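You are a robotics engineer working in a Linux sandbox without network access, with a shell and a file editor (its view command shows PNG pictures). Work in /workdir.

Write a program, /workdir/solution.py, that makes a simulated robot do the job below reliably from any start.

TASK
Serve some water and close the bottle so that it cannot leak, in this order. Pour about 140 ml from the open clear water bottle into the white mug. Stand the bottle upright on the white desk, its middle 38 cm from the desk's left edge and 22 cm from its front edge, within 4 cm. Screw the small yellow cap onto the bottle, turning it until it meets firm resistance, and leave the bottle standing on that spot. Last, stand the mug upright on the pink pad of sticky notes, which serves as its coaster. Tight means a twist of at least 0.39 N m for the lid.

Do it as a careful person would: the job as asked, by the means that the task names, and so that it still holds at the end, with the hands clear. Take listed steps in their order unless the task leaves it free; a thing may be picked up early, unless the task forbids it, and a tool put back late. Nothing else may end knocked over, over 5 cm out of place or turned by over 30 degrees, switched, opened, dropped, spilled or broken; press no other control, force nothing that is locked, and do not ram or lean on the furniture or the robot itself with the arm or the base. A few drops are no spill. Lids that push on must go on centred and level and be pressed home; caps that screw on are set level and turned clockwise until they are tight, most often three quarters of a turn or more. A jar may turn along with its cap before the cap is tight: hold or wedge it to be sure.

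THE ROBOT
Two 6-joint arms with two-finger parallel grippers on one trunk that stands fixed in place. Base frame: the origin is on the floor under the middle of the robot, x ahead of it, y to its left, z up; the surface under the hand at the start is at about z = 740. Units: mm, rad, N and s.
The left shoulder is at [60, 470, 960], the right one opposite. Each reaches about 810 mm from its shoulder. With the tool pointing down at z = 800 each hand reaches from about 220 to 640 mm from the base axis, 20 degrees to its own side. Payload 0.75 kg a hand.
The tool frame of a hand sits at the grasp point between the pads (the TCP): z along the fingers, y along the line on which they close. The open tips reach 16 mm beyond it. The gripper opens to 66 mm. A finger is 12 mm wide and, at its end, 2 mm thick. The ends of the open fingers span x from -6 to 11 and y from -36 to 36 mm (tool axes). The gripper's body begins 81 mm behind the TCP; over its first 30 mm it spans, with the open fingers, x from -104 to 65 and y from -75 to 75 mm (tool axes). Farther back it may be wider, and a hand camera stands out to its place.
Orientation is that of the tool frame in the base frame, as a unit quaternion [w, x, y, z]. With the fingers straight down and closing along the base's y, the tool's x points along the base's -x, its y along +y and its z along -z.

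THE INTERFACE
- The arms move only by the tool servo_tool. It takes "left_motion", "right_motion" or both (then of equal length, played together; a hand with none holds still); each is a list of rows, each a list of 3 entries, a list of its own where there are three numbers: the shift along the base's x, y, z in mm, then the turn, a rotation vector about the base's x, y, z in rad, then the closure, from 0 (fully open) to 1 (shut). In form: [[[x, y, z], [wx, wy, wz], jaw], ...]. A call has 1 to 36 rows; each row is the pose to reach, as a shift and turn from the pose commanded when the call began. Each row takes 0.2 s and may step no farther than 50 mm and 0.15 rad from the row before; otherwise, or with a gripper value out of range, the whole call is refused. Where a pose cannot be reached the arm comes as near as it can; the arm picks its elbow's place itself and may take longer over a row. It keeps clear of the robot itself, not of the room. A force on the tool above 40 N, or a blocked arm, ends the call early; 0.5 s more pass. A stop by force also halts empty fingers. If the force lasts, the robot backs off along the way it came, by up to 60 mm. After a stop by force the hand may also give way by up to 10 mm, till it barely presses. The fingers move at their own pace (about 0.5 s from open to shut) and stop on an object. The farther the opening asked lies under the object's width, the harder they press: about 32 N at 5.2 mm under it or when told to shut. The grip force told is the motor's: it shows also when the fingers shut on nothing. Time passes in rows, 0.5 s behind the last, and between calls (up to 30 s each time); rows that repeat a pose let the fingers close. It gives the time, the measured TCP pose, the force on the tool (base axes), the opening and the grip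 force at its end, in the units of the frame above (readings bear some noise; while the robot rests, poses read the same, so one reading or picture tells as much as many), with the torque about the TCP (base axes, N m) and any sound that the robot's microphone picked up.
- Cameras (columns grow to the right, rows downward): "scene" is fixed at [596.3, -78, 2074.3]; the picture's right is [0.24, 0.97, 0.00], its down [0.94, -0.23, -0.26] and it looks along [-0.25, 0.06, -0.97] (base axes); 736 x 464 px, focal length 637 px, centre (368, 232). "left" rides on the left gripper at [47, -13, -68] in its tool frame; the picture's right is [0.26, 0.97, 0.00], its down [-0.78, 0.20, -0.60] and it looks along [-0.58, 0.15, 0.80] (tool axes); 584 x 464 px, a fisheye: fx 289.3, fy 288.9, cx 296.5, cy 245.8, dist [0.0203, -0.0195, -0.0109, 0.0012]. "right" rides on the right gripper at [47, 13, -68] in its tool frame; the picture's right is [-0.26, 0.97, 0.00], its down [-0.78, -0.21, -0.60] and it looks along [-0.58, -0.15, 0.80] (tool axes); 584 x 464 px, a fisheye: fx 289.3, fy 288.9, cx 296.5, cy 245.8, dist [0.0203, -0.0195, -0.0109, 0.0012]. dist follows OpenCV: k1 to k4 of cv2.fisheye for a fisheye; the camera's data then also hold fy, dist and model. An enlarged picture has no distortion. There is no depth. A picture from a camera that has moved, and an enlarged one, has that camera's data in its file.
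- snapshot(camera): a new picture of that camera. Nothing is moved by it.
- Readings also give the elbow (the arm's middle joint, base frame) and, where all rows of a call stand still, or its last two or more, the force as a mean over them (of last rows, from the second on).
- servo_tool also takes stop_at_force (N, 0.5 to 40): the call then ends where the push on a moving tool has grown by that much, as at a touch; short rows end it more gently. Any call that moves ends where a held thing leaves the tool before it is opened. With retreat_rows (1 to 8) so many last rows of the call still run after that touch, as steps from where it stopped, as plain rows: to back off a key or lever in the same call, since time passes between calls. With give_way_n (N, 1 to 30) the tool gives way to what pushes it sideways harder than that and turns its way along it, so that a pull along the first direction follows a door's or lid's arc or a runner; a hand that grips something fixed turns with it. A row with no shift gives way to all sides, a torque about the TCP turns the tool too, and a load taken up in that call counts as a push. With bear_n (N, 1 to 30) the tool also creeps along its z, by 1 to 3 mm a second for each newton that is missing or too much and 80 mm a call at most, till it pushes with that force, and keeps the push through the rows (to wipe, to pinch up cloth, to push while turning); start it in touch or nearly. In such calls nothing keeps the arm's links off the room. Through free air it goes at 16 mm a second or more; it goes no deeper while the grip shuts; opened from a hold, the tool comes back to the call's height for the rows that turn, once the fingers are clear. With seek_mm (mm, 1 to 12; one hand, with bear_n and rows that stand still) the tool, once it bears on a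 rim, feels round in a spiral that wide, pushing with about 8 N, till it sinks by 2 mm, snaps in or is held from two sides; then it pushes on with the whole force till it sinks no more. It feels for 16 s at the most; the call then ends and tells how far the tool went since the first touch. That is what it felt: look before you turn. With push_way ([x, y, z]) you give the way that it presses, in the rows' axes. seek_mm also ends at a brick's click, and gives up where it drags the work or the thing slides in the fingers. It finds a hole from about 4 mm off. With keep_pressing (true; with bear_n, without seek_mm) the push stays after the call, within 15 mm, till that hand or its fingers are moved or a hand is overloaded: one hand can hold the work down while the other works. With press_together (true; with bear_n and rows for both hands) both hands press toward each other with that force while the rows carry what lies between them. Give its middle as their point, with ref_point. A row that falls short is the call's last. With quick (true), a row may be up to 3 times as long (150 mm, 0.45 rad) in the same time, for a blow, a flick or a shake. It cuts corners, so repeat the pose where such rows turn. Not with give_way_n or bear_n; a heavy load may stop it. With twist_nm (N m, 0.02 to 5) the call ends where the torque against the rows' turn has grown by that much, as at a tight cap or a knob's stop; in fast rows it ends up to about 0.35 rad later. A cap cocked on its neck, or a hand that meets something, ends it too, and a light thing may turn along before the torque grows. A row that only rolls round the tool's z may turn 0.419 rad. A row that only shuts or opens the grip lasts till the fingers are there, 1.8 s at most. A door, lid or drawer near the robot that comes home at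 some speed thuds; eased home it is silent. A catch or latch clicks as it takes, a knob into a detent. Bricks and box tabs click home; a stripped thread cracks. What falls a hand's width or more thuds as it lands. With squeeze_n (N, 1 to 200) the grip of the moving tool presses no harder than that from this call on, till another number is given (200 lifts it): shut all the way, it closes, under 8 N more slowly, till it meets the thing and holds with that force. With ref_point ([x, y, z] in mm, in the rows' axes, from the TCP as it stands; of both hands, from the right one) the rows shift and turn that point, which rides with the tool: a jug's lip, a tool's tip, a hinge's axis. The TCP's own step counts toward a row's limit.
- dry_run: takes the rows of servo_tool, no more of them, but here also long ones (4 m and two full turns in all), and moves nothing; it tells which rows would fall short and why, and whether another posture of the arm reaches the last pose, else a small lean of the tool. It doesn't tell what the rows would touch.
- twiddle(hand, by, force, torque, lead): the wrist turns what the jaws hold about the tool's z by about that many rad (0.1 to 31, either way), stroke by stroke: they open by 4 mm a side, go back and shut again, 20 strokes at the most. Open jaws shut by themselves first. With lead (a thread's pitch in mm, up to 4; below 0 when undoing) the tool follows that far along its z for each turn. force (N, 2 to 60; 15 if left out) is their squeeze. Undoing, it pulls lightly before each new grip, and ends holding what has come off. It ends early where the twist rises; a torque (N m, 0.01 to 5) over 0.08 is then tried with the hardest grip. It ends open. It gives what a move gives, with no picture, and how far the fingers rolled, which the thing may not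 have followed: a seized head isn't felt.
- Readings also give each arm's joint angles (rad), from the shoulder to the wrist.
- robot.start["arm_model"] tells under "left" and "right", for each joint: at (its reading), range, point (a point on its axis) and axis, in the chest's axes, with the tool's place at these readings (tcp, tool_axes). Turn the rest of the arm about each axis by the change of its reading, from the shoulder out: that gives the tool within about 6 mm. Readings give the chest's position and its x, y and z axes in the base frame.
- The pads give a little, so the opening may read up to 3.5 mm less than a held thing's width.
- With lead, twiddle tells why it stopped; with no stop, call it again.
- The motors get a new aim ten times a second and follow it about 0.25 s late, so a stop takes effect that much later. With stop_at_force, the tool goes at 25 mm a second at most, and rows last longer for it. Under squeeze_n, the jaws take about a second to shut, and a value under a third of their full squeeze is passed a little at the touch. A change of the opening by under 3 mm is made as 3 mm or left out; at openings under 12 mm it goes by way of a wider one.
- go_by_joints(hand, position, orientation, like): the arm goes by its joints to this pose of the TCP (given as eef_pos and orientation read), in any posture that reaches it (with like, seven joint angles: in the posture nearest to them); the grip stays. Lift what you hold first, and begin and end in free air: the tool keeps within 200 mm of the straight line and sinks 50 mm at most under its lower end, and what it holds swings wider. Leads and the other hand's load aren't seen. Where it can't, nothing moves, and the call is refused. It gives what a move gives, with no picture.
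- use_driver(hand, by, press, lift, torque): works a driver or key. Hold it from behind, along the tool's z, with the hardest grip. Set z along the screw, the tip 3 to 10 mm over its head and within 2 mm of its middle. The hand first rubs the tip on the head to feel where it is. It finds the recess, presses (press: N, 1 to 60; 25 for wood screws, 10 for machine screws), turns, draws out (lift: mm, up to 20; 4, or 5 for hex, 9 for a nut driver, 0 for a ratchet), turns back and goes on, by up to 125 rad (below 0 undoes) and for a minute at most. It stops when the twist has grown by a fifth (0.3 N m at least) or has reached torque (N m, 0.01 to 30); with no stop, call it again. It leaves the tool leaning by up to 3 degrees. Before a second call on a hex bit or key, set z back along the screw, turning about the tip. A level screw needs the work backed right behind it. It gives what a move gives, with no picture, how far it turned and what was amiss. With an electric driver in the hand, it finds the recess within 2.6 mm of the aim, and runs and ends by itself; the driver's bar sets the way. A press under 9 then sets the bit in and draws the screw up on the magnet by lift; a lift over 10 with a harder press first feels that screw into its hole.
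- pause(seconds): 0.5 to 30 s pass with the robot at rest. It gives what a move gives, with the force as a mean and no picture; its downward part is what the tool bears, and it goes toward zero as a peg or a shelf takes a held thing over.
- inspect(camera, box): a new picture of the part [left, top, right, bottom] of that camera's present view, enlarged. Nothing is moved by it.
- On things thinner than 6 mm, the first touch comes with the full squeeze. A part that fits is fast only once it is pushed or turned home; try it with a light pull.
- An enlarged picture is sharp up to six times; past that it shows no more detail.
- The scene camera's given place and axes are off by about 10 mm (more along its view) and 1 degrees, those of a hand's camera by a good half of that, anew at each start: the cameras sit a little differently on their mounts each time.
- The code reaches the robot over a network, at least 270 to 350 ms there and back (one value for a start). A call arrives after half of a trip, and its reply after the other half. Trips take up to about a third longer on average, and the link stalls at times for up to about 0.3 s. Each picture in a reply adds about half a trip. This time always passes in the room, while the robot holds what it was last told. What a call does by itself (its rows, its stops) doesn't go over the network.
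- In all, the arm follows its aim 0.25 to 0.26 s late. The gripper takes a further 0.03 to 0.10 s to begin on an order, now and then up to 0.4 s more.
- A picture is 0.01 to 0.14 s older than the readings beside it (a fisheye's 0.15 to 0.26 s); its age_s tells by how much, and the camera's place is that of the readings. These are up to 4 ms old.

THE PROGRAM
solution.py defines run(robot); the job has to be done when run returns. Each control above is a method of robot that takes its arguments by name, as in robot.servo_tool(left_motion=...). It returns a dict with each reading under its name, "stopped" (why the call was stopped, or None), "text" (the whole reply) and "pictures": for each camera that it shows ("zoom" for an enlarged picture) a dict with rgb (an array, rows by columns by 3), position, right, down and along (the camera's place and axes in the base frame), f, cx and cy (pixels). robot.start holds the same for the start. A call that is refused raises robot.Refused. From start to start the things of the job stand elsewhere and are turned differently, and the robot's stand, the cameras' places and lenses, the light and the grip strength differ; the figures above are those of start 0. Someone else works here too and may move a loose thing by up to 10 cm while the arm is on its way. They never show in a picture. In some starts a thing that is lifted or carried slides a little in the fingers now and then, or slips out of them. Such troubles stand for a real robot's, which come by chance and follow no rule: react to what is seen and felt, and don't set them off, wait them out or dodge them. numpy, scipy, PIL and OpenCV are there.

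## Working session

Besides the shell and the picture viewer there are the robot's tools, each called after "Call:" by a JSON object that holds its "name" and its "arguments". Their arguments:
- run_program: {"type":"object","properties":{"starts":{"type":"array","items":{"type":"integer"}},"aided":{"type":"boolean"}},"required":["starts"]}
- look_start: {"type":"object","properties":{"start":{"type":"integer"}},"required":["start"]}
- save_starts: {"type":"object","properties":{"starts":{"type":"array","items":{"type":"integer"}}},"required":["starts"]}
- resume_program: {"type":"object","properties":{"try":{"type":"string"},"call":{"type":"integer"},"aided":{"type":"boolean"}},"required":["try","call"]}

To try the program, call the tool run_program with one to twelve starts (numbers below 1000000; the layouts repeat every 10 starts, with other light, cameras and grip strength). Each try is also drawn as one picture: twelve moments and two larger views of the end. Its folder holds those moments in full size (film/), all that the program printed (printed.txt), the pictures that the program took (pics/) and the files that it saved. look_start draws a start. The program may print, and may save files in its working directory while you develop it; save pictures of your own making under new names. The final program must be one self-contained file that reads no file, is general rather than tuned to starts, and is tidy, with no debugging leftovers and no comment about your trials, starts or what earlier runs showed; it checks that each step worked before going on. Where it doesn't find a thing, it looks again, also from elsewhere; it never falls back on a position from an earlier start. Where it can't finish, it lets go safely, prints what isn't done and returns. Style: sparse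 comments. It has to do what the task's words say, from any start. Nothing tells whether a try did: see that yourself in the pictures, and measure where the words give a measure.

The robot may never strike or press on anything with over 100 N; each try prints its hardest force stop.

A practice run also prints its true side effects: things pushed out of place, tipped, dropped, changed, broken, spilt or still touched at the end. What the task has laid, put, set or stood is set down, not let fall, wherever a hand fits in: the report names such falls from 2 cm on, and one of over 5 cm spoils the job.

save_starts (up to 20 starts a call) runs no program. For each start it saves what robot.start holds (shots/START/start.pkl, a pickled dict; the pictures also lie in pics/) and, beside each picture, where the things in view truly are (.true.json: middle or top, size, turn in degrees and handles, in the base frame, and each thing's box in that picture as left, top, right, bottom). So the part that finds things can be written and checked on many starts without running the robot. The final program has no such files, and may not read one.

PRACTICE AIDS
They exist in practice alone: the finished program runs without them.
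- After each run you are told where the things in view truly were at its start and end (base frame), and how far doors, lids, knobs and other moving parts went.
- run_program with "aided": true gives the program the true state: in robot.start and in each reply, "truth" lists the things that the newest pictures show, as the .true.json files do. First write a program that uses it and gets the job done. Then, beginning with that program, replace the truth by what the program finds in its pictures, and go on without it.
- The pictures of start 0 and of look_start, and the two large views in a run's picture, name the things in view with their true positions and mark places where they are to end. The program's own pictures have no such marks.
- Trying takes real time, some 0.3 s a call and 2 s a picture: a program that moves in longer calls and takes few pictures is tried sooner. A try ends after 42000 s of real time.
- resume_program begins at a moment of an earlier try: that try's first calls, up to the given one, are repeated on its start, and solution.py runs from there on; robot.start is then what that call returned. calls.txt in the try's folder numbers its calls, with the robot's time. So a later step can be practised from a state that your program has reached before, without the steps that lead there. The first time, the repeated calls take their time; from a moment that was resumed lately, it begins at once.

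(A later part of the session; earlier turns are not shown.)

Call:
{"name": "run_program", "arguments": {"starts": [100,38,39,40,41,42,44,45], "aided": true}}

```text
start 100: the program ran to its end; ended at 441 s after 228 calls; force stops 0; side effects: none; picture: runs/032_start100/film.png
truly, at the start (base frame, mm): water bottle middle [574.0, -49.0, 846.0], turned 119.0 degrees; mug middle [430.0, 32.0, 787.0], turned -179.0 degrees; white desk top top [580.0, -550.0, 740.0], turned -90.0 degrees; sticky notes middle [283.0, 219.0, 745.0], turned 142.0 degrees; wax heater lid middle [346.0, -294.0, 847.0], turned -90.0 degrees; wax heater middle [346.0, -294.0, 783.0], turned -90.0 degrees; lid middle [300.0, -140.0, 746.0], turned -90.0 degrees; wax heater cord middle [431.0, -308.0, 747.0]; wax heater plug middle [507.0, -297.0, 760.0], turned -72.0 degrees; round mouse mat middle [575.0, -273.0, 741.0], turned -90.0 degrees; mouse middle [608.0, -226.0, 761.0], turned -82.0 degrees; mouse cord middle [630.0, -186.0, 752.0]; silver striped mouse middle [615.0, -303.0, 761.0], turned -76.0 degrees
truly, at the end (base frame, mm): water bottle middle [419.0, -78.0, 846.0], turned 122.0 degrees; mug middle [282.0, 211.0, 797.0], turned -117.0 degrees; white desk top top [580.0, -550.0, 740.0], turned -90.0 degrees; sticky notes middle [283.0, 219.0, 745.0], turned 142.0 degrees; wax heater lid middle [346.0, -294.0, 847.0], turned -90.0 degrees; heater dial middle [312.0, -382.0, 786.0], turned to 0.0 degrees (shut 0.0, open 240.0); wax heater middle [346.0, -294.0, 783.0], turned -90.0 degrees; lid middle [419.0, -78.0, 950.0], turned 149.0 degrees; wax heater cord middle [431.0, -308.0, 747.0]; bag of terminals middle [397.0, -636.0, 787.0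], turned -90.0 degrees; wax heater plug middle [507.0, -297.0, 760.0], turned -72.0 degrees
truly, parts that move: heater dial turns from 0 (shut) to 240 (open) degrees: 0 at the start, 0 to 0 on the way, 0 at the end; carton flap turns from 0 (shut) to 170 (open) degrees: 26.9 at the start, 26.9 to 26.9 on the way, 26.9 at the end
.75  0.64 11.66] [ 0.16 -0.28  0.11] [-3.8, -9.7, 7.5]
[130] lowered 0 [-0.96  0.87  2.32] [ 0.17 -0.3   0.15] [-5.1, -9.2, 8.4]
[131] lowered -9 [1.53 2.54 1.5 ] [ 0.38 -1.34  0.33] [-3.0, -9.0, 12.4]
[135] look right bottle [429.06 -76.17 939.26] [17.21  6.14 -1.  ] 0.72 True
[135] == closing the bottle 232.0
[137] look right cap [ 294.11 -140.16  746.8 ] [-0.48  0.79  0.  ] 0.88 False
[139] look right cap [ 293.68 -140.56  746.8 ] [-0.43 -0.4   0.  ] 0.88 False
[144] took cap 30.4 [ 0.8  -0.81  0.56] 74.51244969697572 -1.0
[148] look left bottle [426.21 -81.48 938.5 ] [14.81 -1.11 -1.76] 0.66 True
[150] look left bottle [423.93 -79.58 940.26] [12.34 -0.44  0.  ] 0.74 True
[158] took bottle 54.6 [ 0.01  0.31 -0.38] -12.442560033942584 -0.25881904510252074
[162] align [-0.92  1.16  0.68] 0.83 [ 3.6  -3.24  0.  ] 0.43
[168] pressed [ 0.21 -0.65 -0.53] [18.5, 21.8, 6.9]
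[170] turn 60 0.08 None [-0.67 -0.69  0.76] [0.0, 0.17, -0.16] 54.6
[171] turn 120 0.1 None [-1.12  0.23  0.1 ] [-0.07, -0.03, -0.3] 54.6
[172] turn 180 0.09 None [-2.26  1.6   0.57] [0.07, 0.06, 0.09] 54.6
[173] turn 240 0.1 None [-1.98  1.15  0.69] [0.05, 0.15, 0.03] 54.6
[174] turn 254 -0.34 stopped in row 5 (right hand): the torque grew by the amount asked; the commanded pose is now the measured one [-2.16  0.9   0.6 ] [0.06, 0.19, 0.17] 54.6
[175] turn 258 0.5 None [-0.87  1.46  0.63] [-0.01, -0.02, -0.28] 54.6
[176] turn 262 0.61 None [-0.67  1.51  0.89] [0.05, -0.32, -0.24] 54.6
[176] == letting go of the bottle 329.0
[192] find bottle [413.45 -80.19 941.16] 0.8776930839784683
[193] == standing the mug on the pad 369.3
[195] look left mug [444.7   30.13 836.24] [0.03 0.16 0.  ] 0.72 False
[197] look left mug [444.57  30.77 836.24] [-0.13  0.63  0.  ] 0.75 False
[202] took mug 7.3 [-0.32  1.64  2.48] -80.0 -0.8660254037844382
[205] pad [280.   220.   750.36] [280.   216.   750.36]
[207] lowered 41 [-2.18  1.31 38.58] [ 0.69  0.62 -0.39] [-0.9, -2.8, 3.5]
[208] lowered 32 [-0.92  2.58 29.14] [ 0.46  0.48 -0.03] [1.3, -0.2, 1.8]
[209] lowered 23 [-0.55  2.53 20.49] [ 0.53  0.49 -0.18] [-0.1, -2.2, 2.2]
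[210] lowered 14 [-1.17  2.57 11.08] [ 0.38  0.41 -0.15] [-1.1, -2.2, 2.5]
[211] lowered 5 [-0.08  1.65  6.  ] [ 0.16 -0.06 -0.46] [-3.1, 0.9, 8.7]
[212] lowered -4 [3.68 0.93 3.32] [-0.03 -0.98 -0.23] [-6.8, 10.1, 17.6]
[216] look left mug [288.98 224.6  845.36] [2.79 0.5  0.  ] 0.63 False
[217] == clearing the hands 411.1
[227] find bottle [413.19 -80.21 940.88] 0.8854179613051876
Done.

start 38: the program ran to its end; ended at 93 s after 42 calls; force stops 0; side effects: none; picture: runs/032_start38/film.png
truly, at the start (base frame, mm): water bottle middle [611.0, -23.0, 846.0], turned 84.0 degrees; mug middle [368.0, 129.0, 787.0], turned -1.0 degrees; white desk top top [630.0, -500.0, 740.0], turned -90.0 degrees; sticky notes middle [452.0, 261.0, 745.0], turned -134.0 degrees; bag of terminals middle [447.0, -586.0, 787.0], turned -90.0 degrees; clear zip bag middle [427.0, -792.0, 749.0], its own corners [[325.0, -718.0, 744.0], [313.0, -837.0, 741.0], [518.0, -881.0, 740.0], [530.0, -764.0, 779.0]], 74% lying open; stiff cable offcut middle [370.0, -975.0, 769.0], turned -90.0 degrees; lid middle [350.0, -90.0, 746.0], turned -90.0 degrees; screw middle [578.0, 105.0, 742.0], turned -83.0 degrees; screw middle [592.0, 101.0, 742.0], turned -100.0 degrees; screw middle [603.0, 110.0, 742.0], turned -88.0 degrees
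truly, at the end (base frame, mm): water bottle middle [611.0, -23.0, 846.0], turned 84.0 degrees; mug middle [368.0, 129.0, 787.0], turned -1.0 degrees; white desk top top [630.0, -500.0, 740.0], turned -90.0 degrees; sticky notes middle [452.0, 261.0, 745.0], turned -134.0 degrees; wax heater lid middle [396.0, -244.0, 847.0], turned -90.0 degrees; heater dial middle [362.0, -332.0, 786.0], turned to 0.0 degrees (shut 0.0, open 240.0); bag of terminals middle [447.0, -586.0, 787.0], turned -90.0 degrees; wax heater middle [396.0, -244.0, 783.0], turned -90.0 degrees; wax heater cord middle [481.0, -258.0, 747.0]
truly, parts that move: heater dial turns from 0 (shut) to 240 (open) degrees: 0 at the start, 0 to 0 on the way, 0 at the end
[0] == finding the things 0.0
[42] calibration 0.6963240810202551 6665
[42] bottle [608.04 -19.68 941.26] 0.53
[42] mug [ 693.66 -135.84  827.24] 0.46
[42] cap [348.93 -87.84 745.93] 0.58
[42] handle 0.034801356 290
[42] pad [448.   264.   747.18] goal [466.72 -21.67 737.18]
[42] == pouring 92.4
Trouble while pouring: there is no room to take the mug
[42] == pouring 92.4
Trouble while pouring: there is no room to take the mug
[42] == pouring 92.4
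Trouble while pouring: there is no room to take the mug
[42] == pouring 92.4
Trouble while pouring: there is no room to take the mug
[42] == pouring 92.4
Trouble while pouring: there is no room to take the mug
[42] == pouring 92.4
Trouble while pouring: there is no room to take the mug
Not done: pouring, standing the bottle, closing the bottle, letting go of the bottle, standing the mug on the pad, clearing the hands

start 39: the program ran to its end; ended at 481 s after 259 calls; force stops 1, the hardest at 40 N; side effects: none; picture: runs/032_start39/film.png
truly, at the start (base frame, mm): water bottle middle [624.0, -82.0, 846.0], turned -151.0 degrees; mug middle [553.0, 161.0, 787.0], turned 31.0 degrees; white desk top top [630.0, -550.0, 740.0], turned -90.0 degrees; sticky notes middle [367.0, 155.0, 745.0], turned -21.0 degrees; bag of terminals middle [447.0, -636.0, 787.0], turned -90.0 degrees; clear zip bag middle [427.0, -842.0, 749.0], its own corners [[325.0, -768.0, 744.0], [313.0, -887.0, 741.0], [518.0, -931.0, 740.0], [530.0, -814.0, 779.0]], 74% lying open; stiff cable offcut middle [370.0, -1025.0, 769.0], turned -90.0 degrees; lid middle [350.0, -140.0, 746.0], turned -90.0 degrees; heater dial middle [362.0, -382.0, 786.0], turned to 0.0 degrees (shut 0.0, open 240.0)
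truly, at the end (base frame, mm): water bottle middle [456.0, -92.0, 846.0], turned -173.0 degrees; mug middle [372.0, 166.0, 797.0], turned 45.0 degrees; white desk top top [630.0, -550.0, 740.0], turned -90.0 degrees; sticky notes middle [367.0, 155.0, 745.0], turned -21.0 degrees; wax heater lid middle [396.0, -294.0, 847.0], turned -90.0 degrees; heater dial middle [362.0, -382.0, 786.0], turned to 0.0 degrees (shut 0.0, open 240.0); wax heater middle [396.0, -294.0, 783.0], turned -90.0 degrees; lid middle [456.0, -92.0, 950.0], turned 110.0 degrees; bag of terminals middle [447.0, -636.0, 787.0], turned -90.0 degrees; wax heater cord middle [481.0, -308.0, 747.0]
truly, parts that move: heater dial turns from 0 (shut) to 240 (open) degrees: 0 at the start, 0 to 0 on the way, 0 at the end; carton flap turns from 0 (shut) to 170 (open) degrees: 26.9 at the start, 26.9 to 26.9 on the way, 26.9 at the end
7530122084
[180] look left bottle [458.07 -99.65 940.97] [ 2.46 -4.04 -0.24] 0.73 True
[182] look left bottle [459.51 -99.74 939.05] [ 4.98 -2.64 -2.16] 0.63 True
[185] took bottle 56.2 [-1.62 -0.09  0.42] -40.02954660335101 -0.13917310096006547
[188] align [-0.36  1.6   0.52] 0.88 [3.24 0.92 0.  ] 0.39
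[190] pressed [ 1.54  1.11 -0.34] [12.2, 9.6, 16.9]
[192] turn 60 0.05 None [0.62 0.19 0.76] [-0.02, -0.04, 0.1] 55.4
[193] turn 120 0.05 None [ 0.98 -0.85  0.77] [-0.14, -0.21, 0.08] 55.4
[194] turn 135 0.08 None [ 1.13 -1.27  0.68] [-0.09, -0.24, 0.06] 55.4
[200] turn 149 -0.04 stopped in row 5 (right hand): the torque grew by the amount asked; the commanded pose is now the measured one [-0.12 -0.78 -0.22] [0.08, 0.03, 0.07] 55.4
[201] turn 153 0.12 None [ 1.34  0.75 -0.19] [-0.2, -0.04, 0.05] 55.4
[202] turn 213 0.06 None [ 0.18  1.14 -0.32] [0.01, -0.02, -0.02] 55.4
[203] turn 254 -0.35 stopped in row 12 (right hand): the torque grew by the amount asked; the commanded pose is now the measured one [-0.1   1.37 -0.41] [-0.15, -0.37, 0.43] 55.4
[204] turn 258 0.47 None [-1.07  1.19 -0.04] [-0.28, -0.08, -0.26] 55.4
[205] turn 262 0.34 None [-1.74  2.3   0.54] [-0.08, 0.13, -0.32] 55.0
[206] turn 266 0.43 None [-2.71  3.52  0.85] [-0.03, 0.14, -0.39] 54.6
[207] turn 270 0.47 None [-2.09  3.23  1.15] [-0.17, 0.09, -0.44] 54.2
[208] turn 274 0.55 None [-2.37  3.23  1.45] [0.0, 0.27, -0.56] 53.8
[208] == letting go of the bottle 378.5
[224] find bottle [457.39 -93.65 940.67] 0.6978202760219574
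[225] == standing the mug on the pad 418.1
[227] look left mug [457.13  90.9  836.31] [-1.23  0.7   0.  ] 0.54 False
[229] look left mug [457.11  91.68 836.31] [-0.02  0.78  0.  ] 0.56 False
[232] took mug 5.9 [-1.18  0.3  -0.05] -20.0 -0.9659258262890683
[235] pad [370.   152.   751.31] [370.   152.   751.31]
[237] lowered 45 [-0.46  0.76 41.73] [0.4  0.21 0.36] [3.4, -2.6, 3.2]
[238] lowered 36 [-0.2  -0.2  34.13] [0.47 0.15 0.48] [3.3, -3.7, 3.1]
[239] lowered 27 [-0.93 -0.24 25.21] [0.06 0.34 0.13] [2.7, -2.4, 2.2]
[240] lowered 18 [-0.69 -0.44 15.88] [0.15 0.28 0.43] [3.5, -3.1, 2.8]
[241] lowered 9 [-1.48 -0.51  6.67] [0.29 0.28 0.39] [1.9, -3.1, 2.7]
[242] lowered 0 [-2.24 -0.88  1.88] [0.16 0.06 0.49] [2.1, -4.2, 8.3]
[243] lowered -9 [ 0.02 -2.88 -0.04] [-0.66 -0.52  0.34] [-1.2, -1.9, 19.3]
[247] look left mug [362.19 148.55 846.31] [-2.2   2.11  0.  ] 0.48 False
[248] == clearing the hands 456.1
[258] find bottle [457.33 -93.55 940.67] 0.716338445742925
Done.

start 40: the program ran to its end; ended at 451 s after 229 calls; force stops 0; side effects: none; picture: runs/032_start40/film.png
truly, at the start (base frame, mm): water bottle middle [574.0, -49.0, 846.0], turned 119.0 degrees; mug middle [430.0, 32.0, 787.0], turned -179.0 degrees; white desk top top [580.0, -550.0, 740.0], turned -90.0 degrees; sticky notes middle [283.0, 219.0, 745.0], turned 142.0 degrees; wax heater lid middle [346.0, -294.0, 847.0], turned -90.0 degrees; lid middle [300.0, -140.0, 746.0], turned -90.0 degrees; wax heater middle [346.0, -294.0, 783.0], turned -90.0 degrees; heater dial middle [312.0, -382.0, 786.0], turned to 0.0 degrees (shut 0.0, open 240.0); wax heater cord middle [431.0, -308.0, 747.0]; wax heater plug middle [506.0, -297.0, 760.0], turned -72.0 degrees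; mouse middle [608.0, -226.0, 761.0], turned -82.0 degrees; round mouse mat middle [575.0, -273.0, 741.0], turned -90.0 degrees; mouse cord middle [630.0, -186.0, 752.0]; silver striped mouse middle [615.0, -303.0, 761.0], turned -76.0 degrees
truly, at the end (base frame, mm): water bottle middle [421.0, -79.0, 846.0], turned 114.0 degrees; mug middle [282.0, 210.0, 797.0], turned -122.0 degrees; white desk top top [580.0, -550.0, 740.0], turned -90.0 degrees; sticky notes middle [283.0, 219.0, 745.0], turned 142.0 degrees; wax heater lid middle [346.0, -294.0, 847.0], turned -90.0 degrees; heater dial middle [312.0, -382.0, 786.0], turned to 0.0 degrees (shut 0.0, open 240.0); wax heater middle [346.0, -294.0, 783.0], turned -90.0 degrees; lid middle [421.0, -79.0, 950.0], turned 141.0 degrees; wax heater cord middle [431.0, -308.0, 747.0]; bag of terminals middle [397.0, -636.0, 787.0], turned -90.0 degrees; wax heater plug middle [506.0, -297.0, 760.0], turned -72.0 degrees
truly, parts that move: heater dial turns from 0 (shut) to 240 (open) degrees: 0 at the start, 0 to 0 on the way, 0 at the end; carton flap turns from 0 (shut) to 170 (open) degrees: 26.9 at the start, 26.9 to 26.9 on the way, 26.9 at the end
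 0.57 -0.06 11.71] [ 0.17 -0.48 -0.07] [-4.6, -9.1, 8.6]
[130] lowered -1 [ 0.55 -0.03  2.36] [ 0.11 -0.51  0.05] [-3.6, -7.1, 8.4]
[131] lowered -10 [ 2.35  2.28 -0.29] [ 0.73 -1.23 -0.16] [-5.2, -9.3, 13.6]
[135] look right bottle [429.95 -76.03 939.5 ] [17.14  7.17 -1.  ] 0.84 True
[135] == closing the bottle 236.4
[137] look right cap [ 294.33 -140.01  747.58] [0.22 1.28 0.  ] 0.92 False
[139] look right cap [ 293.76 -141.02  747.58] [-0.57 -1.01  0.  ] 0.87 False
[144] took cap 30.7 [-0.9  -0.81 -0.05] 74.54087296405099 -1.0
[148] look left bottle [414.12 -80.07 942.22] [1.62 2.26 1.72] 0.68 True
[150] look left bottle [429.73 -84.3  938.5 ] [16.58 -4.48 -2.  ] 0.72 True
[156] took bottle 55.6 [-0.4   1.01  0.62] -17.45408118931577 -0.25881904510252074
[160] align [ 1.56  0.44 -0.56] 0.85 [ 3.24 -2.16  0.  ] 0.45
[166] pressed [ 0.3  -1.07 -0.37] [20.0, 21.5, 7.0]
[168] turn 60 0.04 None [-0.31  0.91  0.99] [-0.04, 0.02, -0.32] 55.6
[169] turn 120 0.05 None [-1.58  0.6   0.77] [0.04, -0.11, -0.23] 55.6
[170] turn 180 0.11 None [-2.06  2.1   0.65] [-0.03, -0.07, -0.09] 55.6
[171] turn 240 0.05 None [0.44 3.41 0.02] [-0.12, 0.16, -0.16] 55.6
[172] turn 253 -0.24 stopped in row 4 (right hand): the torque grew by the amount asked; the commanded pose is now the measured one [-0.12  2.63  0.18] [-0.01, 0.23, -0.14] 55.6
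[173] turn 257 0.47 None [-0.77  1.95  0.58] [-0.15, -0.15, -0.09] 55.6
[174] turn 261 0.57 None [-1.04  1.37  0.67] [-0.06, -0.16, -0.08] 55.4
[174] == letting go of the bottle 331.4
[190] find bottle [415.55 -81.37 940.52] 0.8908033453184984
[191] == standing the mug on the pad 372.9
[193] look left mug [443.39  30.07 836.47] [-0.54  0.14  0.  ] 0.71 False
[195] look left mug [443.75  30.57 836.47] [0.35 0.5  0.  ] 0.8 False
[203] took mug 7.6 [-0.26  0.19  2.4 ] -80.0 -0.8660254037844382
[206] pad [280.  220.  750.6] [280.  216.  750.6]
[208] lowered 42 [-1.12  1.41 37.97] [ 0.66  0.16 -0.38] [-0.4, -2.5, 4.3]
[209] lowered 33 [-1.67  1.56 29.54] [ 0.57  0.09 -0.46] [-1.3, -2.3, 3.5]
[210] lowered 24 [-1.72  1.8  20.69] [ 0.49  0.13 -0.54] [-0.3, -1.8, 2.6]
[211] lowered 15 [-1.89  2.2  11.37] [ 0.72  0.48 -0.19] [-1.0, -1.9, 1.9]
[212] lowered 6 [0.28 1.51 5.61] [ 0.39 -0.05 -0.16] [-3.2, 0.0, 8.5]
[213] lowered -3 [3.71 0.2  3.01] [-0.41 -1.13 -0.11] [-1.2, 7.8, 17.0]
[217] look left mug [289.31 224.28 845.6 ] [2.81 0.65 0.  ] 0.68 False
[218] == clearing the hands 419.5
[228] find bottle [415.71 -81.37 940.24] 0.8943261733421912
Done.

start 41: the program ran to its end; ended at 447 s after 224 calls; force stops 0; side effects: none; picture: runs/032_start41/film.png
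truly, at the start (base frame, mm): water bottle middle [468.0, -136.0, 846.0], turned -86.0 degrees; mug middle [375.0, 53.0, 787.0], turned -170.0 degrees; sticky notes middle [305.0, 196.0, 745.0], turned 42.0 degrees; wax heater lid middle [346.0, -294.0, 847.0], turned -90.0 degrees; wax heater middle [346.0, -294.0, 783.0], turned -90.0 degrees; lid middle [300.0, -140.0, 746.0], turned -90.0 degrees; heater dial middle [312.0, -382.0, 786.0], turned to 0.0 degrees (shut 0.0, open 240.0); wax heater cord middle [431.0, -308.0, 747.0]; wax heater plug middle [507.0, -297.0, 760.0], turned -72.0 degrees
truly, at the end (base frame, mm): water bottle middle [420.0, -86.0, 846.0], turned -61.0 degrees; mug middle [299.0, 184.0, 797.0], turned -108.0 degrees; white desk top top [580.0, -550.0, 740.0], turned -90.0 degrees; sticky notes middle [305.0, 196.0, 745.0], turned 42.0 degrees; wax heater lid middle [346.0, -294.0, 847.0], turned -90.0 degrees; heater dial middle [312.0, -382.0, 786.0], turned to 0.0 degrees (shut 0.0, open 240.0); wax heater middle [346.0, -294.0, 783.0], turned -90.0 degrees; lid middle [420.0, -86.0, 950.0], turned 133.0 degrees; bag of terminals middle [397.0, -636.0, 787.0], turned -90.0 degrees; wax heater cord middle [431.0, -308.0, 747.0]; wax heater plug middle [507.0, -297.0, 760.0], turned -72.0 degrees
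truly, parts that move: heater dial turns from 0 (shut) to 240 (open) degrees: 0 at the start, 0 to 0 on the way, 0 at the end; carton flap turns from 0 (shut) to 170 (open) degrees: 26.9 at the start, 26.9 to 26.9 on the way, 26.9 at the end
.67] [-1.53  0.19  0.  ] 0.88 False
[140] look right cap [ 295.7  -139.08  751.67] [-0.78 -0.87  0.  ] 0.94 False
[143] took cap 30.4 [-0.8  -0.44 -0.06] 74.32978189769769 -1.0
[147] look left bottle [414.54 -83.62 943.19] [ 1.23 -1.22 -0.84] 0.63 True
[149] look left bottle [419.02 -84.09 940.63] [ 5.94 -0.89 -3.4 ] 0.77 True
[154] took bottle 57.4 [ 0.02 -0.03  0.59] -17.397531711135667 -0.25881904510252074
[158] align [ 1.68  0.76 -2.44] 0.86 [-0.56  0.12  0.  ] 0.41
[161] pressed [ 1.21 -1.69 -0.24] [19.1, 19.5, 7.6]
[163] turn 60 0.04 None [ 1.1  -1.58  1.35] [0.09, 0.29, -0.24] 57.0
[164] turn 66 -0.03 stopped in row 3 (right hand): the torque grew by the amount asked; the commanded pose is now the measured one [ 0.36 -1.8   1.09] [-0.06, -0.24, 0.22] 57.0
[165] turn 70 0.07 None [ 1.   -1.11  1.04] [-0.13, 0.17, -0.34] 57.0
[166] turn 130 0.07 None [-0.88  0.69  1.23] [-0.06, 0.19, -0.12] 57.0
[167] turn 190 0.06 None [-1.53  1.04  0.79] [0.12, -0.31, 0.2] 57.0
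[168] turn 250 0.3 None [-1.62  0.57  1.  ] [0.13, -0.19, -0.18] 57.0
[169] turn 254 0.35 None [-2.08  0.85  1.05] [0.1, -0.26, -0.12] 57.0
[170] turn 258 0.46 None [-2.57  1.32  1.34] [-0.06, -0.04, -0.15] 56.7
[171] turn 262 0.46 None [-2.47  1.69  1.59] [-0.05, -0.16, -0.13] 56.7
[172] turn 266 0.47 None [-2.57  1.67  1.96] [0.01, 0.01, -0.11] 56.0
[173] turn 270 0.56 None [-2.27  1.35  2.32] [-0.01, -0.04, -0.13] 56.0
[173] == letting go of the bottle 333.4
[189] find bottle [414.86 -82.   942.69] 0.7995378452798595
[190] == standing the mug on the pad 376.1
[192] look left mug [389.93  58.74 838.97] [-0.56  0.6   0.  ] 0.76 False
[194] look left mug [389.78  59.18 838.97] [-0.15  0.44  0.  ] 0.55 False
[197] took mug 3.8 [-2.21 -0.3  -2.94] -50.0 -1.0
[200] pad [300.   196.   754.13] [302.   194.   754.13]
[202] lowered 42 [-1.12  1.55 40.16] [ 0.23  0.2  -0.19] [1.4, -1.8, 2.6]
[203] lowered 33 [-0.34  2.03 31.36] [ 0.23  0.19 -0.17] [1.3, -2.5, 2.7]
[204] lowered 24 [-0.24  1.81 22.26] [ 0.13  0.16 -0.16] [2.2, -2.0, 1.7]
[205] lowered 15 [-0.45  2.   13.86] [ 0.14  0.15 -0.14] [2.1, -2.0, 2.8]
[206] lowered 6 [-0.35  2.29  3.56] [ 0.16  0.13 -0.12] [1.8, -1.7, 3.4]
[207] lowered -3 [-0.08  1.99 -1.66] [-0.04 -0.03  0.  ] [1.1, -0.6, 14.2]
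[208] lowered -12 [ 1.15  0.91 -2.33] [-0.54 -0.47 -0.11] [-4.6, 3.6, 31.7]
[212] look left mug [298.53 202.8  849.13] [-4.36  0.54  0.  ] 0.67 False
[213] == clearing the hands 418.4
[223] find bottle [414.7  -82.   942.69] 0.8039950775585586
Done.

start 42: the program ran to its end; ended at 524 s after 265 calls; force stops 0; side effects: none; picture: runs/032_start42/film.png
truly, at the start (base frame, mm): water bottle middle [581.0, -142.0, 846.0], turned 95.0 degrees; mug middle [359.0, -26.0, 787.0], turned 159.0 degrees; white desk top top [580.0, -600.0, 740.0], turned -90.0 degrees; sticky notes middle [398.0, 156.0, 745.0], turned 32.0 degrees; wax heater lid middle [346.0, -344.0, 847.0], turned -90.0 degrees; wax heater middle [346.0, -344.0, 783.0], turned -90.0 degrees; heater dial middle [312.0, -432.0, 786.0], turned to 0.0 degrees (shut 0.0, open 240.0); wax heater plug middle [507.0, -347.0, 760.0], turned -72.0 degrees; wax heater cord middle [431.0, -358.0, 747.0]; lid middle [300.0, -190.0, 746.0], turned -90.0 degrees; round mouse mat middle [575.0, -323.0, 741.0], turned -90.0 degrees; mouse middle [608.0, -276.0, 761.0], turned -82.0 degrees; silver striped mouse middle [615.0, -353.0, 761.0], turned -76.0 degrees; mouse cord middle [630.0, -236.0, 752.0]; screw middle [528.0, 5.0, 742.0], turned -83.0 degrees; orange party hat middle [740.0, -439.0, 907.0], turned -90.0 degrees
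truly, at the end (base frame, mm): water bottle middle [417.0, -124.0, 846.0], turned 70.0 degrees; mug middle [389.0, 166.0, 797.0], turned 135.0 degrees; white desk top top [580.0, -600.0, 740.0], turned -90.0 degrees; sticky notes middle [398.0, 156.0, 745.0], turned 32.0 degrees; wax heater lid middle [346.0, -344.0, 847.0], turned -90.0 degrees; heater dial middle [312.0, -432.0, 786.0], turned to 0.0 degrees (shut 0.0, open 240.0); lid middle [417.0, -124.0, 950.0], turned 138.0 degrees; wax heater middle [346.0, -344.0, 783.0], turned -90.0 degrees; wax heater cord middle [431.0, -358.0, 747.0]; wax heater plug middle [507.0, -347.0, 760.0], turned -72.0 degrees; bag of terminals middle [397.0, -686.0, 787.0], turned -90.0 degrees
truly, parts that move: heater dial turns from 0 (shut) to 240 (open) degrees: 0 at the start, 0 to 0 on the way, 0 at the end; carton flap turns from 0 (shut) to 170 (open) degrees: 26.9 at the start, 26.9 to 26.9 on the way, 26.9 at the end
6.8]
[152] lowered -9 [ 2.12  1.07 -1.52] [ 0.1  -0.64  0.27] [-8.0, -13.6, 11.7]
[156] look right bottle [ 417.25 -128.59  938.93] [0.5  0.6  1.16] 0.75 True
[156] == closing the bottle 272.9
[158] look right cap [ 296.92 -190.19  745.26] [-0.72  0.03  0.  ] 0.92 False
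[160] look right cap [ 296.79 -190.64  745.26] [-0.13 -0.45  0.  ] 0.88 False
[163] took cap 30.5 [-0.08 -0.16 -0.81] 69.6569031291225 -1.0
[167] look left bottle [ 418.88 -130.02  937.53] [ 1.81 -1.51 -0.24] 0.68 True
[169] look left bottle [ 434.13 -140.49  934.21] [ 17.02 -12.04  -3.56] 0.73 True
[178] took bottle 55.8 [ 0.63 -0.44  1.63] -44.180159303297394 -0.25881904510252074
[182] align [-0.76  0.6   0.6 ] 0.89 [-0.24 -1.24  0.  ] 0.48
[188] pressed [-1.63  0.09 -0.62] [11.0, 10.8, 17.0]
[190] turn 60 0.07 None [-0.04  0.27  0.75] [0.1, 0.4, -0.14] 55.5
[191] turn 120 0.06 None [-0.44  1.    0.77] [0.12, 0.29, -0.1] 55.5
[192] turn 180 0.09 None [-1.4   0.72  0.58] [0.07, 0.18, -0.08] 55.5
[193] turn 240 0.06 None [-2.06  0.31  0.67] [-0.01, -0.15, -0.07] 55.5
[194] turn 252 -0.24 stopped in row 4 (right hand): the torque grew by the amount asked; the commanded pose is now the measured one [-2.42  0.43  0.66] [0.12, 0.07, 0.18] 55.5
[195] turn 256 0.39 None [-2.16  0.62  0.92] [-0.2, -0.19, -0.15] 55.8
[196] turn 260 0.44 None [-2.22  1.61  0.86] [-0.19, -0.07, -0.21] 55.5
[197] turn 264 0.55 None [-1.88  1.81  1.12] [-0.37, -0.25, -0.29] 55.5
[198] turn 268 0.62 None [-1.64  2.4   1.36] [-0.21, 0.05, -0.38] 55.5
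[198] == letting go of the bottle 370.8
[214] find bottle [ 414.38 -126.29  939.07] 0.6802640276796678
[215] == standing the mug on the pad 413.4
[217] look left mug [365.9   44.58 832.87] [-0.36  1.11  0.  ] 0.76 False
[219] look left mug [366.3   44.33 832.87] [ 0.4  -0.25  0.  ] 0.5 False
[224] took mug 5.2 [-0.03 -0.34  0.18] -70.0 -1.0
[227] pad None [396.   154.   747.87]
[244] lowered 42 [ 0.23 -1.26 41.24] [ 0.05 -0.07  0.32] [-13.7, 11.0, -3.3]
[245] lowered 33 [-1.77  0.37 31.14] [0.33 0.17 0.33] [3.1, -0.1, 1.9]
[246] lowered 24 [-1.96  0.8  22.34] [0.18 0.12 0.25] [2.5, -2.0, 3.2]
[247] lowered 15 [-2.16  0.83 12.83] [0.34 0.16 0.36] [-0.3, 0.4, 1.4]
[248] lowered 6 [-1.16 -0.14  4.32] [0.29 0.06 0.28] [2.2, -2.1, 2.0]
[249] lowered -3 [-0.04 -0.41  0.61] [ 0.01 -0.45  0.13] [3.9, -1.8, 8.6]
[253] look left mug [401.94 152.03 842.87] [0.45 3.43 0.  ] 0.49 False
[254] == clearing the hands 496.1
[264] find bottle [ 415.42 -125.85  937.23] 0.6827618036514673
Done.

start 44: the program ran to its end; ended at 423 s after 218 calls; force stops 0; side effects: none; picture: runs/032_start44/film.png
truly, at the start (base frame, mm): water bottle middle [606.0, -20.0, 846.0], turned 177.0 degrees; mug middle [388.0, 100.0, 787.0], turned -126.0 degrees; white desk top top [580.0, -500.0, 740.0], turned -90.0 degrees; sticky notes middle [330.0, 268.0, 745.0], turned 102.0 degrees; bag of terminals middle [397.0, -586.0, 787.0], turned -90.0 degrees; clear zip bag middle [377.0, -792.0, 749.0], its own corners [[275.0, -718.0, 744.0], [263.0, -837.0, 741.0], [468.0, -881.0, 740.0], [479.0, -764.0, 779.0]], 74% lying open; stiff cable offcut middle [320.0, -975.0, 769.0], turned -90.0 degrees; lid middle [300.0, -90.0, 746.0], turned -90.0 degrees; right alt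 key middle [633.0, -684.0, 764.0], slid to -0.0 (shut 0.0, open 3.0); right fn key middle [634.0, -706.0, 764.0], slid to -0.0 (shut 0.0, open 3.0); menu key middle [634.0, -728.0, 764.0], slid to -0.0 (shut 0.0, open 3.0); right ctrl key middle [634.0, -751.0, 764.0], slid to -0.0 (shut 0.0, open 3.0); space key middle [632.0, -617.0, 764.0], slid to -0.0 (shut 0.0, open 3.0); left arrow key middle [635.0, -777.0, 764.0], slid to -0.0 (shut 0.0, open 3.0); dot key middle [651.0, -685.0, 764.0], slid to -0.0 (shut 0.0, open 3.0); slash key middle [652.0, -703.0, 764.0], slid to -0.0 (shut 0.0, open 3.0)
truly, at the end (base frame, mm): water bottle middle [401.0, -48.0, 846.0], turned 164.0 degrees; mug middle [322.0, 263.0, 797.0], turned -139.0 degrees; white desk top top [580.0, -500.0, 740.0], turned -90.0 degrees; sticky notes middle [330.0, 268.0, 745.0], turned 103.0 degrees; wax heater lid middle [346.0, -244.0, 847.0], turned -90.0 degrees; heater dial middle [312.0, -332.0, 786.0], turned to 0.0 degrees (shut 0.0, open 240.0); bag of terminals middle [397.0, -586.0, 787.0], turned -90.0 degrees; wax heater middle [346.0, -244.0, 783.0], turned -90.0 degrees; lid middle [401.0, -48.0, 950.0], turned 120.0 degrees; wax heater cord middle [431.0, -258.0, 747.0]; wax heater plug middle [507.0, -247.0, 760.0], turned -72.0 degrees
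truly, parts that move: right alt key slides from 0 (shut) to 3 (open) mm: -0 at the start, -0 to -0 on the way, -0 at the end; right fn key slides from 0 (shut) to 3 (open) mm: -0 at the start, -0 to -0 on the way, -0 at the end; menu key slides from 0 (shut) to 3 (open) mm: -0 at the start, -0 to -0 on the way, -0 at the end; right ctrl key slides from 0 (shut) to 3 (open) mm: -0 at the start, -0 to -0 on the way, -0 at the end; space key slides from 0 (shut) to 3 (open) mm: -0 at the start, -0 to -0 on the way, -0 at the end; left arrow key slides from 0 (shut) to 3 (open) mm: -0 at the start, -0 to -0 on the way, -0 at the end; dot key slides from 0 (shut) to 3 (open) mm: -0 at the start, -0 to -0 on the way, -0 at the end; slash key slides from 0 (shut) to 3 (open) mm: -0 at the start, -0 to -0 on the way, -0 at the end
3] [ 0.19 -0.39 -0.19] [-4.4, -12.0, 6.6]
[123] lowered -2 [ 2.74 -0.03  4.04] [ 0.18 -1.07 -0.09] [-5.4, -12.0, 10.2]
[127] look right bottle [411.77 -49.06 940.9 ] [3.75 1.17 0.84] 0.67 True
[127] == closing the bottle 223.7
[129] look right cap [302.6  -89.11 747.92] [0.19 2.24 0.  ] 0.84 False
[131] look right cap [303.12 -88.84 747.92] [0.52 0.27 0.  ] 0.86 False
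[136] took cap 30.4 [-0.13 -1.17 -1.5 ] -32.62673351452079 -0.9848077530122084
[140] look left bottle [411.37 -50.35 939.3 ] [ 3.4  -1.13 -0.76] 0.7 True
[142] look left bottle [427.17 -50.69 935.9 ] [19.23 -0.47 -4.16] 0.69 True
[148] took bottle 57.8 [-0.33 -0.33  0.58] -6.17094728726092 -0.25881904510252074
[151] align [ 0.    0.84 -2.  ] 0.88 [2.24 2.24 0.  ] 0.42
[153] pressed [ 0.72  0.05 -1.31] [11.4, 12.7, 17.1]
[155] turn 60 0.07 None [-0.63  0.8   0.87] [-0.15, 0.15, -0.16] 57.4
[156] turn 120 0.06 None [-0.82  0.66  1.06] [-0.06, 0.15, -0.1] 57.4
[157] turn 135 0.03 None [-0.63  0.61  0.97] [-0.08, 0.15, -0.38] 57.4
[163] turn 195 0.1 None [-0.24  0.28  0.93] [0.05, 0.11, -0.04] 57.4
[164] turn 255 0.28 None [-0.82  0.58  0.71] [0.02, -0.11, 0.11] 56.4
[165] turn 259 0.4 None [-1.77  0.6   1.01] [0.07, -0.21, 0.04] 56.4
[166] turn 263 0.39 None [-2.73  1.12  1.13] [0.07, -0.27, -0.13] 56.1
[167] turn 267 0.53 None [-2.56  1.12  1.45] [0.04, -0.2, -0.12] 55.8
[168] turn 271 0.55 None [-2.71  1.53  1.87] [0.03, -0.31, -0.38] 55.8
[169] turn 275 0.65 None [-3.16  2.12  2.28] [0.02, -0.22, -0.24] 55.8
[169] == letting go of the bottle 320.2
[183] find bottle [403.93 -49.08 939.24] 0.7966364820798238
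[184] == standing the mug on the pad 356.9
[186] look left mug [403.13 112.77 836.38] [0.44 0.69 0.  ] 0.9 False
[188] look left mug [402.97 112.74 836.38] [-0.16 -0.03  0.  ] 0.66 False
[192] took mug 4.0 [ 0.07 -0.18 -1.2 ] -50.0 -1.0
[195] pad [334.   266.   750.16] [334.   264.   750.16]
[197] lowered 42 [-1.25  0.85 39.62] [ 0.18  0.07 -0.17] [0.8, -1.7, 3.2]
[198] lowered 33 [-1.11  1.42 30.82] [ 0.2   0.06 -0.14] [1.2, -2.1, 2.6]
[199] lowered 24 [-1.27  1.99 21.11] [ 0.22  0.05 -0.11] [0.4, 0.3, 2.4]
[200] lowered 15 [-1.02  1.97 12.62] [ 0.14  0.09 -0.19] [2.4, -1.1, 3.4]
[201] lowered 6 [-1.39  2.03  3.61] [ 0.16  0.08 -0.16] [1.0, -0.4, 3.0]
[202] lowered -3 [0.73 1.98 1.44] [ 0.04 -0.38 -0.31] [-1.8, 1.7, 19.0]
[206] look left mug [339.5  272.37 845.16] [0.84 0.84 0.  ] 0.6 False
[207] == clearing the hands 395.3
[217] find bottle [403.93 -49.34 939.48] 0.7981263597806295
Done.

start 45: the program ran to its end; ended at 426 s after 218 calls; force stops 0; side effects: none; picture: runs/032_start45/film.png
truly, at the start (base frame, mm): water bottle middle [582.0, -73.0, 846.0], turned -170.0 degrees; mug middle [396.0, 21.0, 787.0], turned -11.0 degrees; white desk top top [580.0, -550.0, 740.0], turned -90.0 degrees; sticky notes middle [416.0, 201.0, 745.0], turned -176.0 degrees; wax heater lid middle [346.0, -294.0, 847.0], turned -90.0 degrees; lid middle [300.0, -140.0, 746.0], turned -90.0 degrees; wax heater middle [346.0, -294.0, 783.0], turned -90.0 degrees; heater dial middle [312.0, -382.0, 786.0], turned to 0.0 degrees (shut 0.0, open 240.0); wax heater cord middle [431.0, -308.0, 747.0]; wax heater plug middle [507.0, -297.0, 760.0], turned -72.0 degrees; round mouse mat middle [575.0, -273.0, 741.0], turned -90.0 degrees; mouse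 middle [608.0, -226.0, 761.0], turned -82.0 degrees; mouse cord middle [630.0, -186.0, 752.0]
truly, at the end (base frame, mm): water bottle middle [421.0, -87.0, 846.0], turned -171.0 degrees; mug middle [426.0, 202.0, 797.0], turned -4.0 degrees; white desk top top [580.0, -550.0, 740.0], turned -90.0 degrees; sticky notes middle [416.0, 201.0, 745.0], turned -176.0 degrees; wax heater lid middle [346.0, -294.0, 847.0], turned -90.0 degrees; heater dial middle [312.0, -382.0, 786.0], turned to 0.0 degrees (shut 0.0, open 240.0); wax heater middle [346.0, -294.0, 783.0], turned -90.0 degrees; lid middle [421.0, -87.0, 950.0], turned 137.0 degrees; bag of terminals middle [397.0, -636.0, 787.0], turned -90.0 degrees; wax heater cord middle [431.0, -308.0, 747.0]; wax heater plug middle [507.0, -297.0, 760.0], turned -72.0 degrees
truly, parts that move: heater dial turns from 0 (shut) to 240 (open) degrees: 0 at the start, 0 to 0 on the way, 0 at the end; carton flap turns from 0 (shut) to 170 (open) degrees: 26.9 at the start, 26.9 to 26.9 on the way, 26.9 at the end
 -8.5, 6.8]
[130] lowered -19 [ 4.36  0.24 -5.81] [ 0.59 -1.77 -0.33] [-7.9, -12.8, 15.9]
[134] look right bottle [437.07 -81.82 934.37] [19.4   6.72 -4.16] 0.73 True
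[134] == closing the bottle 227.8
[136] look right cap [ 299.28 -138.81  748.7 ] [-1.52 -0.22  0.  ] 0.9 False
[138] look right cap [ 299.19 -138.94  748.7 ] [-0.09 -0.13  0.  ] 0.91 False
[142] took cap 30.4 [ 0.21 -0.03 -1.5 ] 73.99799067289274 -1.0
[146] look left bottle [433.24 -89.09 934.97] [15.76 -6.67 -3.56] 0.73 True
[148] look left bottle [420.55 -87.08 939.37] [3.5  0.73 0.84] 0.64 True
[151] took bottle 57.1 [ 1.08 -0.13  1.33] -7.092909546810705 -0.25881904510252074
[155] align [ 0.76  1.44 -4.16] 0.85 [3.4  1.64 0.  ] 0.44
[158] pressed [ 0.57 -1.3  -0.92] [21.6, 20.4, 6.0]
[160] turn 60 0.07 None [ 0.9  -0.75  0.89] [0.07, 0.07, 0.0] 57.0
[161] turn 120 0.08 None [-0.76  0.66  0.62] [0.18, -0.2, 0.05] 56.8
[162] turn 180 0.06 None [-1.41  0.33  0.56] [0.34, -0.13, 0.41] 56.8
[163] turn 240 0.11 None [-0.09 -0.9   0.48] [0.4, -0.07, 0.07] 56.8
[164] turn 254 -0.44 stopped in row 5 (right hand): the torque grew by the amount asked; the commanded pose is now the measured one [-1.06 -0.23  0.47] [-0.01, 0.13, 0.16] 56.3
[165] turn 258 0.47 None [-0.27 -0.12  0.86] [-0.02, -0.21, -0.13] 56.3
[166] turn 262 0.49 None [-0.77  0.9   0.97] [-0.1, -0.14, -0.29] 56.3
[167] turn 266 0.49 None [-1.21  1.71  1.43] [-0.08, 0.01, -0.18] 56.3
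[168] turn 270 0.59 None [-0.94  1.41  1.8 ] [-0.12, 0.07, -0.19] 56.3
[168] == letting go of the bottle 314.2
[184] find bottle [422.14 -82.26 935.55] 0.8387662740854116
[185] == standing the mug on the pad 355.8
[187] look left mug [379.05  24.01 833.78] [0.92 0.15 0.  ] 0.63 False
[189] look left mug [378.6   24.23 833.78] [-0.45  0.22  0.  ] 0.54 False
[192] took mug 4.9 [-0.74 -0.   -0.93] -100.0 -1.0
[195] pad [414.   202.   748.63] [412.   198.   748.63]
[197] lowered 41 [-1.14  0.24 40.87] [-0.1   0.22  0.31] [16.0, -13.7, -8.0]
[198] lowered 32 [-1.42 -0.46 30.06] [0.15 0.27 0.47] [3.3, -1.4, 2.5]
[199] lowered 23 [-1.9  -0.19 21.74] [0.15 0.27 0.47] [4.3, -2.6, 2.4]
[200] lowered 14 [-2.07 -0.51 12.63] [0.15 0.27 0.48] [3.8, -3.5, 3.4]
[201] lowered 5 [-2.14 -0.83  3.02] [0.16 0.27 0.48] [3.8, -3.2, 2.3]
[202] lowered -4 [-1.58 -0.99 -1.34] [-0.02  0.12  0.48] [6.1, -3.3, 14.1]
[206] look left mug [407.13 204.26 843.63] [1.41 3.92 0.  ] 0.54 False
[207] == clearing the hands 395.3
[217] find bottle [421.98 -82.42 935.59] 0.8051122399263604
Done.
```

```bash
cd /workdir; ls runs/032_start38 runs/032_start39; cat src/vw.py; grep -h -E "^\[42\] (mug|bottle|cap|handle|calib)" runs/032_*/printed.txt | awk '{printf "%s ", $0; if (NR%5==0) print ""}' | sed 's/\[42\]//g'; grep -n -B6 -A8 -E "Trouble" runs/032_start39/printed.txt | cut -c1-220
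```

```text
runs/032_start38:
calls.txt
film
film.png
full.pkl
pics
printed.txt
rec.pkl
solution.py

runs/032_start39:
calls.txt
film
film.png
full.pkl
pics
printed.txt
rec.pkl
solution.py
import sys,pickle,json,time; sys.path[:0]=['/tmp','/workdir','/workdir/src']
from lib import *
np.set_printoptions(precision=2, suppress=True, linewidth=190)
def mk(d):
    v=View.__new__(View); v.__dict__.update(d)
    if 'jpg' in d: v.rgb=cv2.imdecode(d['jpg'],1); v.hidden=np.unpackbits(d['packed'])[:v.rgb[...,0].size].reshape(v.rgb.shape[:2])>0
    elif 'hidden' not in d: v.hidden=np.zeros(v.rgb.shape[:2],bool)
    return v
def loadrun(r): return pickle.load(open(f'/workdir/runs/{r}/rec.pkl','rb'))
def sheet(ims,cols,path='/tmp/a.png'):
    h=max(i.shape[0] for i in ims); w=max(i.shape[1] for i in ims); rows=-(-len(ims)//cols)
    W=np.zeros((rows*h,cols*w,3),np.uint8)
    for k,i in enumerate(ims):
        if i.ndim==2: i=np.dstack([i]*3)
        W[k//cols*h:k//cols*h+i.shape[0],k%cols*w:k%cols*w+i.shape[1]]=np.clip(np.nan_to_num(i),0,255)
    cv2.imwrite(path,W[...,::-1])
def rgbat(v,P): return np.dstack([v.sample(v.rgb[...,c],P) for c in range(3)])
LAY={0:((574,-49),(449,32),-179,(283,219),(300,-140)),1:((468,-136),(394,56),-170,(305,196),(300,-140)),2:((581,-142),(377,-33),159,(398,156),(300,-190)),3:((596,-137),(352,38),-109,(448,153),(300,-190)),4:((606,-20),(399,115),-126,(330,268),(300,-90)),5:((582,-73),(377,25),-11,(416,201),(300,-140)),6:((503,-165),(302,-39),166,(337,152),(300,-190)),7:((561,-19),(334,120),-97,(498,224),(300,-140)),8:((611,-23),(349,129),-1,(452,261),(350,-90)),9:((624,-82),(537,151),31,(367,155),(350,-140))}
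def lay(s):
    b,m,h,p,c=LAY[s%10]; return dict(ring=np.r_[b,938.4],rim=np.r_[m,833.45],handle=h*DEG,pad=np.r_[p,750.],cap=np.r_[c,746.5])
def truth(d,n,names=('water bottle','mug','lid','sticky notes')):
    for k in range(n,-1,-1):
        t=d['rec'][k][2].get('truth')
        if t: return {x['name']:(x['centre'],x.get('yaw'),x.get('tilt')) for x in t if x['name'] in names}
def views(d): return [(n,mk(v)) for n,v in d['views']]
def label(im,t,size=300):
    im=cv2.resize(np.ascontiguousarray(im),(size*im.shape[1]//im.shape[0],size),interpolation=cv2.INTER_AREA); cv2.putText(im,str(t),(4,16),0,.55,(255,0,0),2); return im
 calibration 0.6947697111631538 6405  bottle [568.76 -52.   940.93] 0.55  mug [443.51  30.12 836.24] 0.63  cap [ 294.59 -140.96  746.8 ] 0.76  handle 0.6025736 180 
 calibration 0.6963240810202551 6665  bottle [608.04 -19.68 941.26] 0.53  mug [ 693.66 -135.84  827.24] 0.46  cap [348.93 -87.84 745.93] 0.58  handle 0.034801356 290 
 calibration 0.6932449105490438 6484  bottle [625.34 -85.49 940.66] 0.49  mug [540.37 147.95 837.34] 0.61  cap [ 352.2  -142.    748.85] 0.8  handle 0.20699178 30 
 calibration 0.7270239124171708 6942  bottle [568.65 -52.11 940.66] 0.55  mug [442.91  29.93 836.47] 0.73  cap [ 294.11 -141.3   747.58] 0.84  handle 0.8039513 180 
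 calibration 0.7310334746382108 6841  bottle [ 463.12 -132.65  944.64] 0.54  mug [388.31  57.58 838.97] 0.65  cap [ 298.01 -138.41  751.67] 0.83  handle 0.5518106 190 
 calibration 0.7212263360696934 5969  bottle [ 578.49 -143.8   937.49] 0.51  mug [373.72 -32.91 833.77] 0.58  cap [ 297.64 -190.22  745.26] 0.66  handle 0.312019 160 
 calibration 0.751004016064257 7221  bottle [608.11 -22.82 939.08] 0.51  mug [401.22 112.49 836.38] 0.66  cap [302.41 -91.35 747.92] 0.8  handle 0.5364307 235 
 calibration 0.689816306799871 6206  bottle [581.95 -68.69 936.31] 0.56  mug [377.28  25.23 833.78] 0.68  cap [ 300.8  -138.59  748.7 ] 0.84  handle 0.6028808 350 
```

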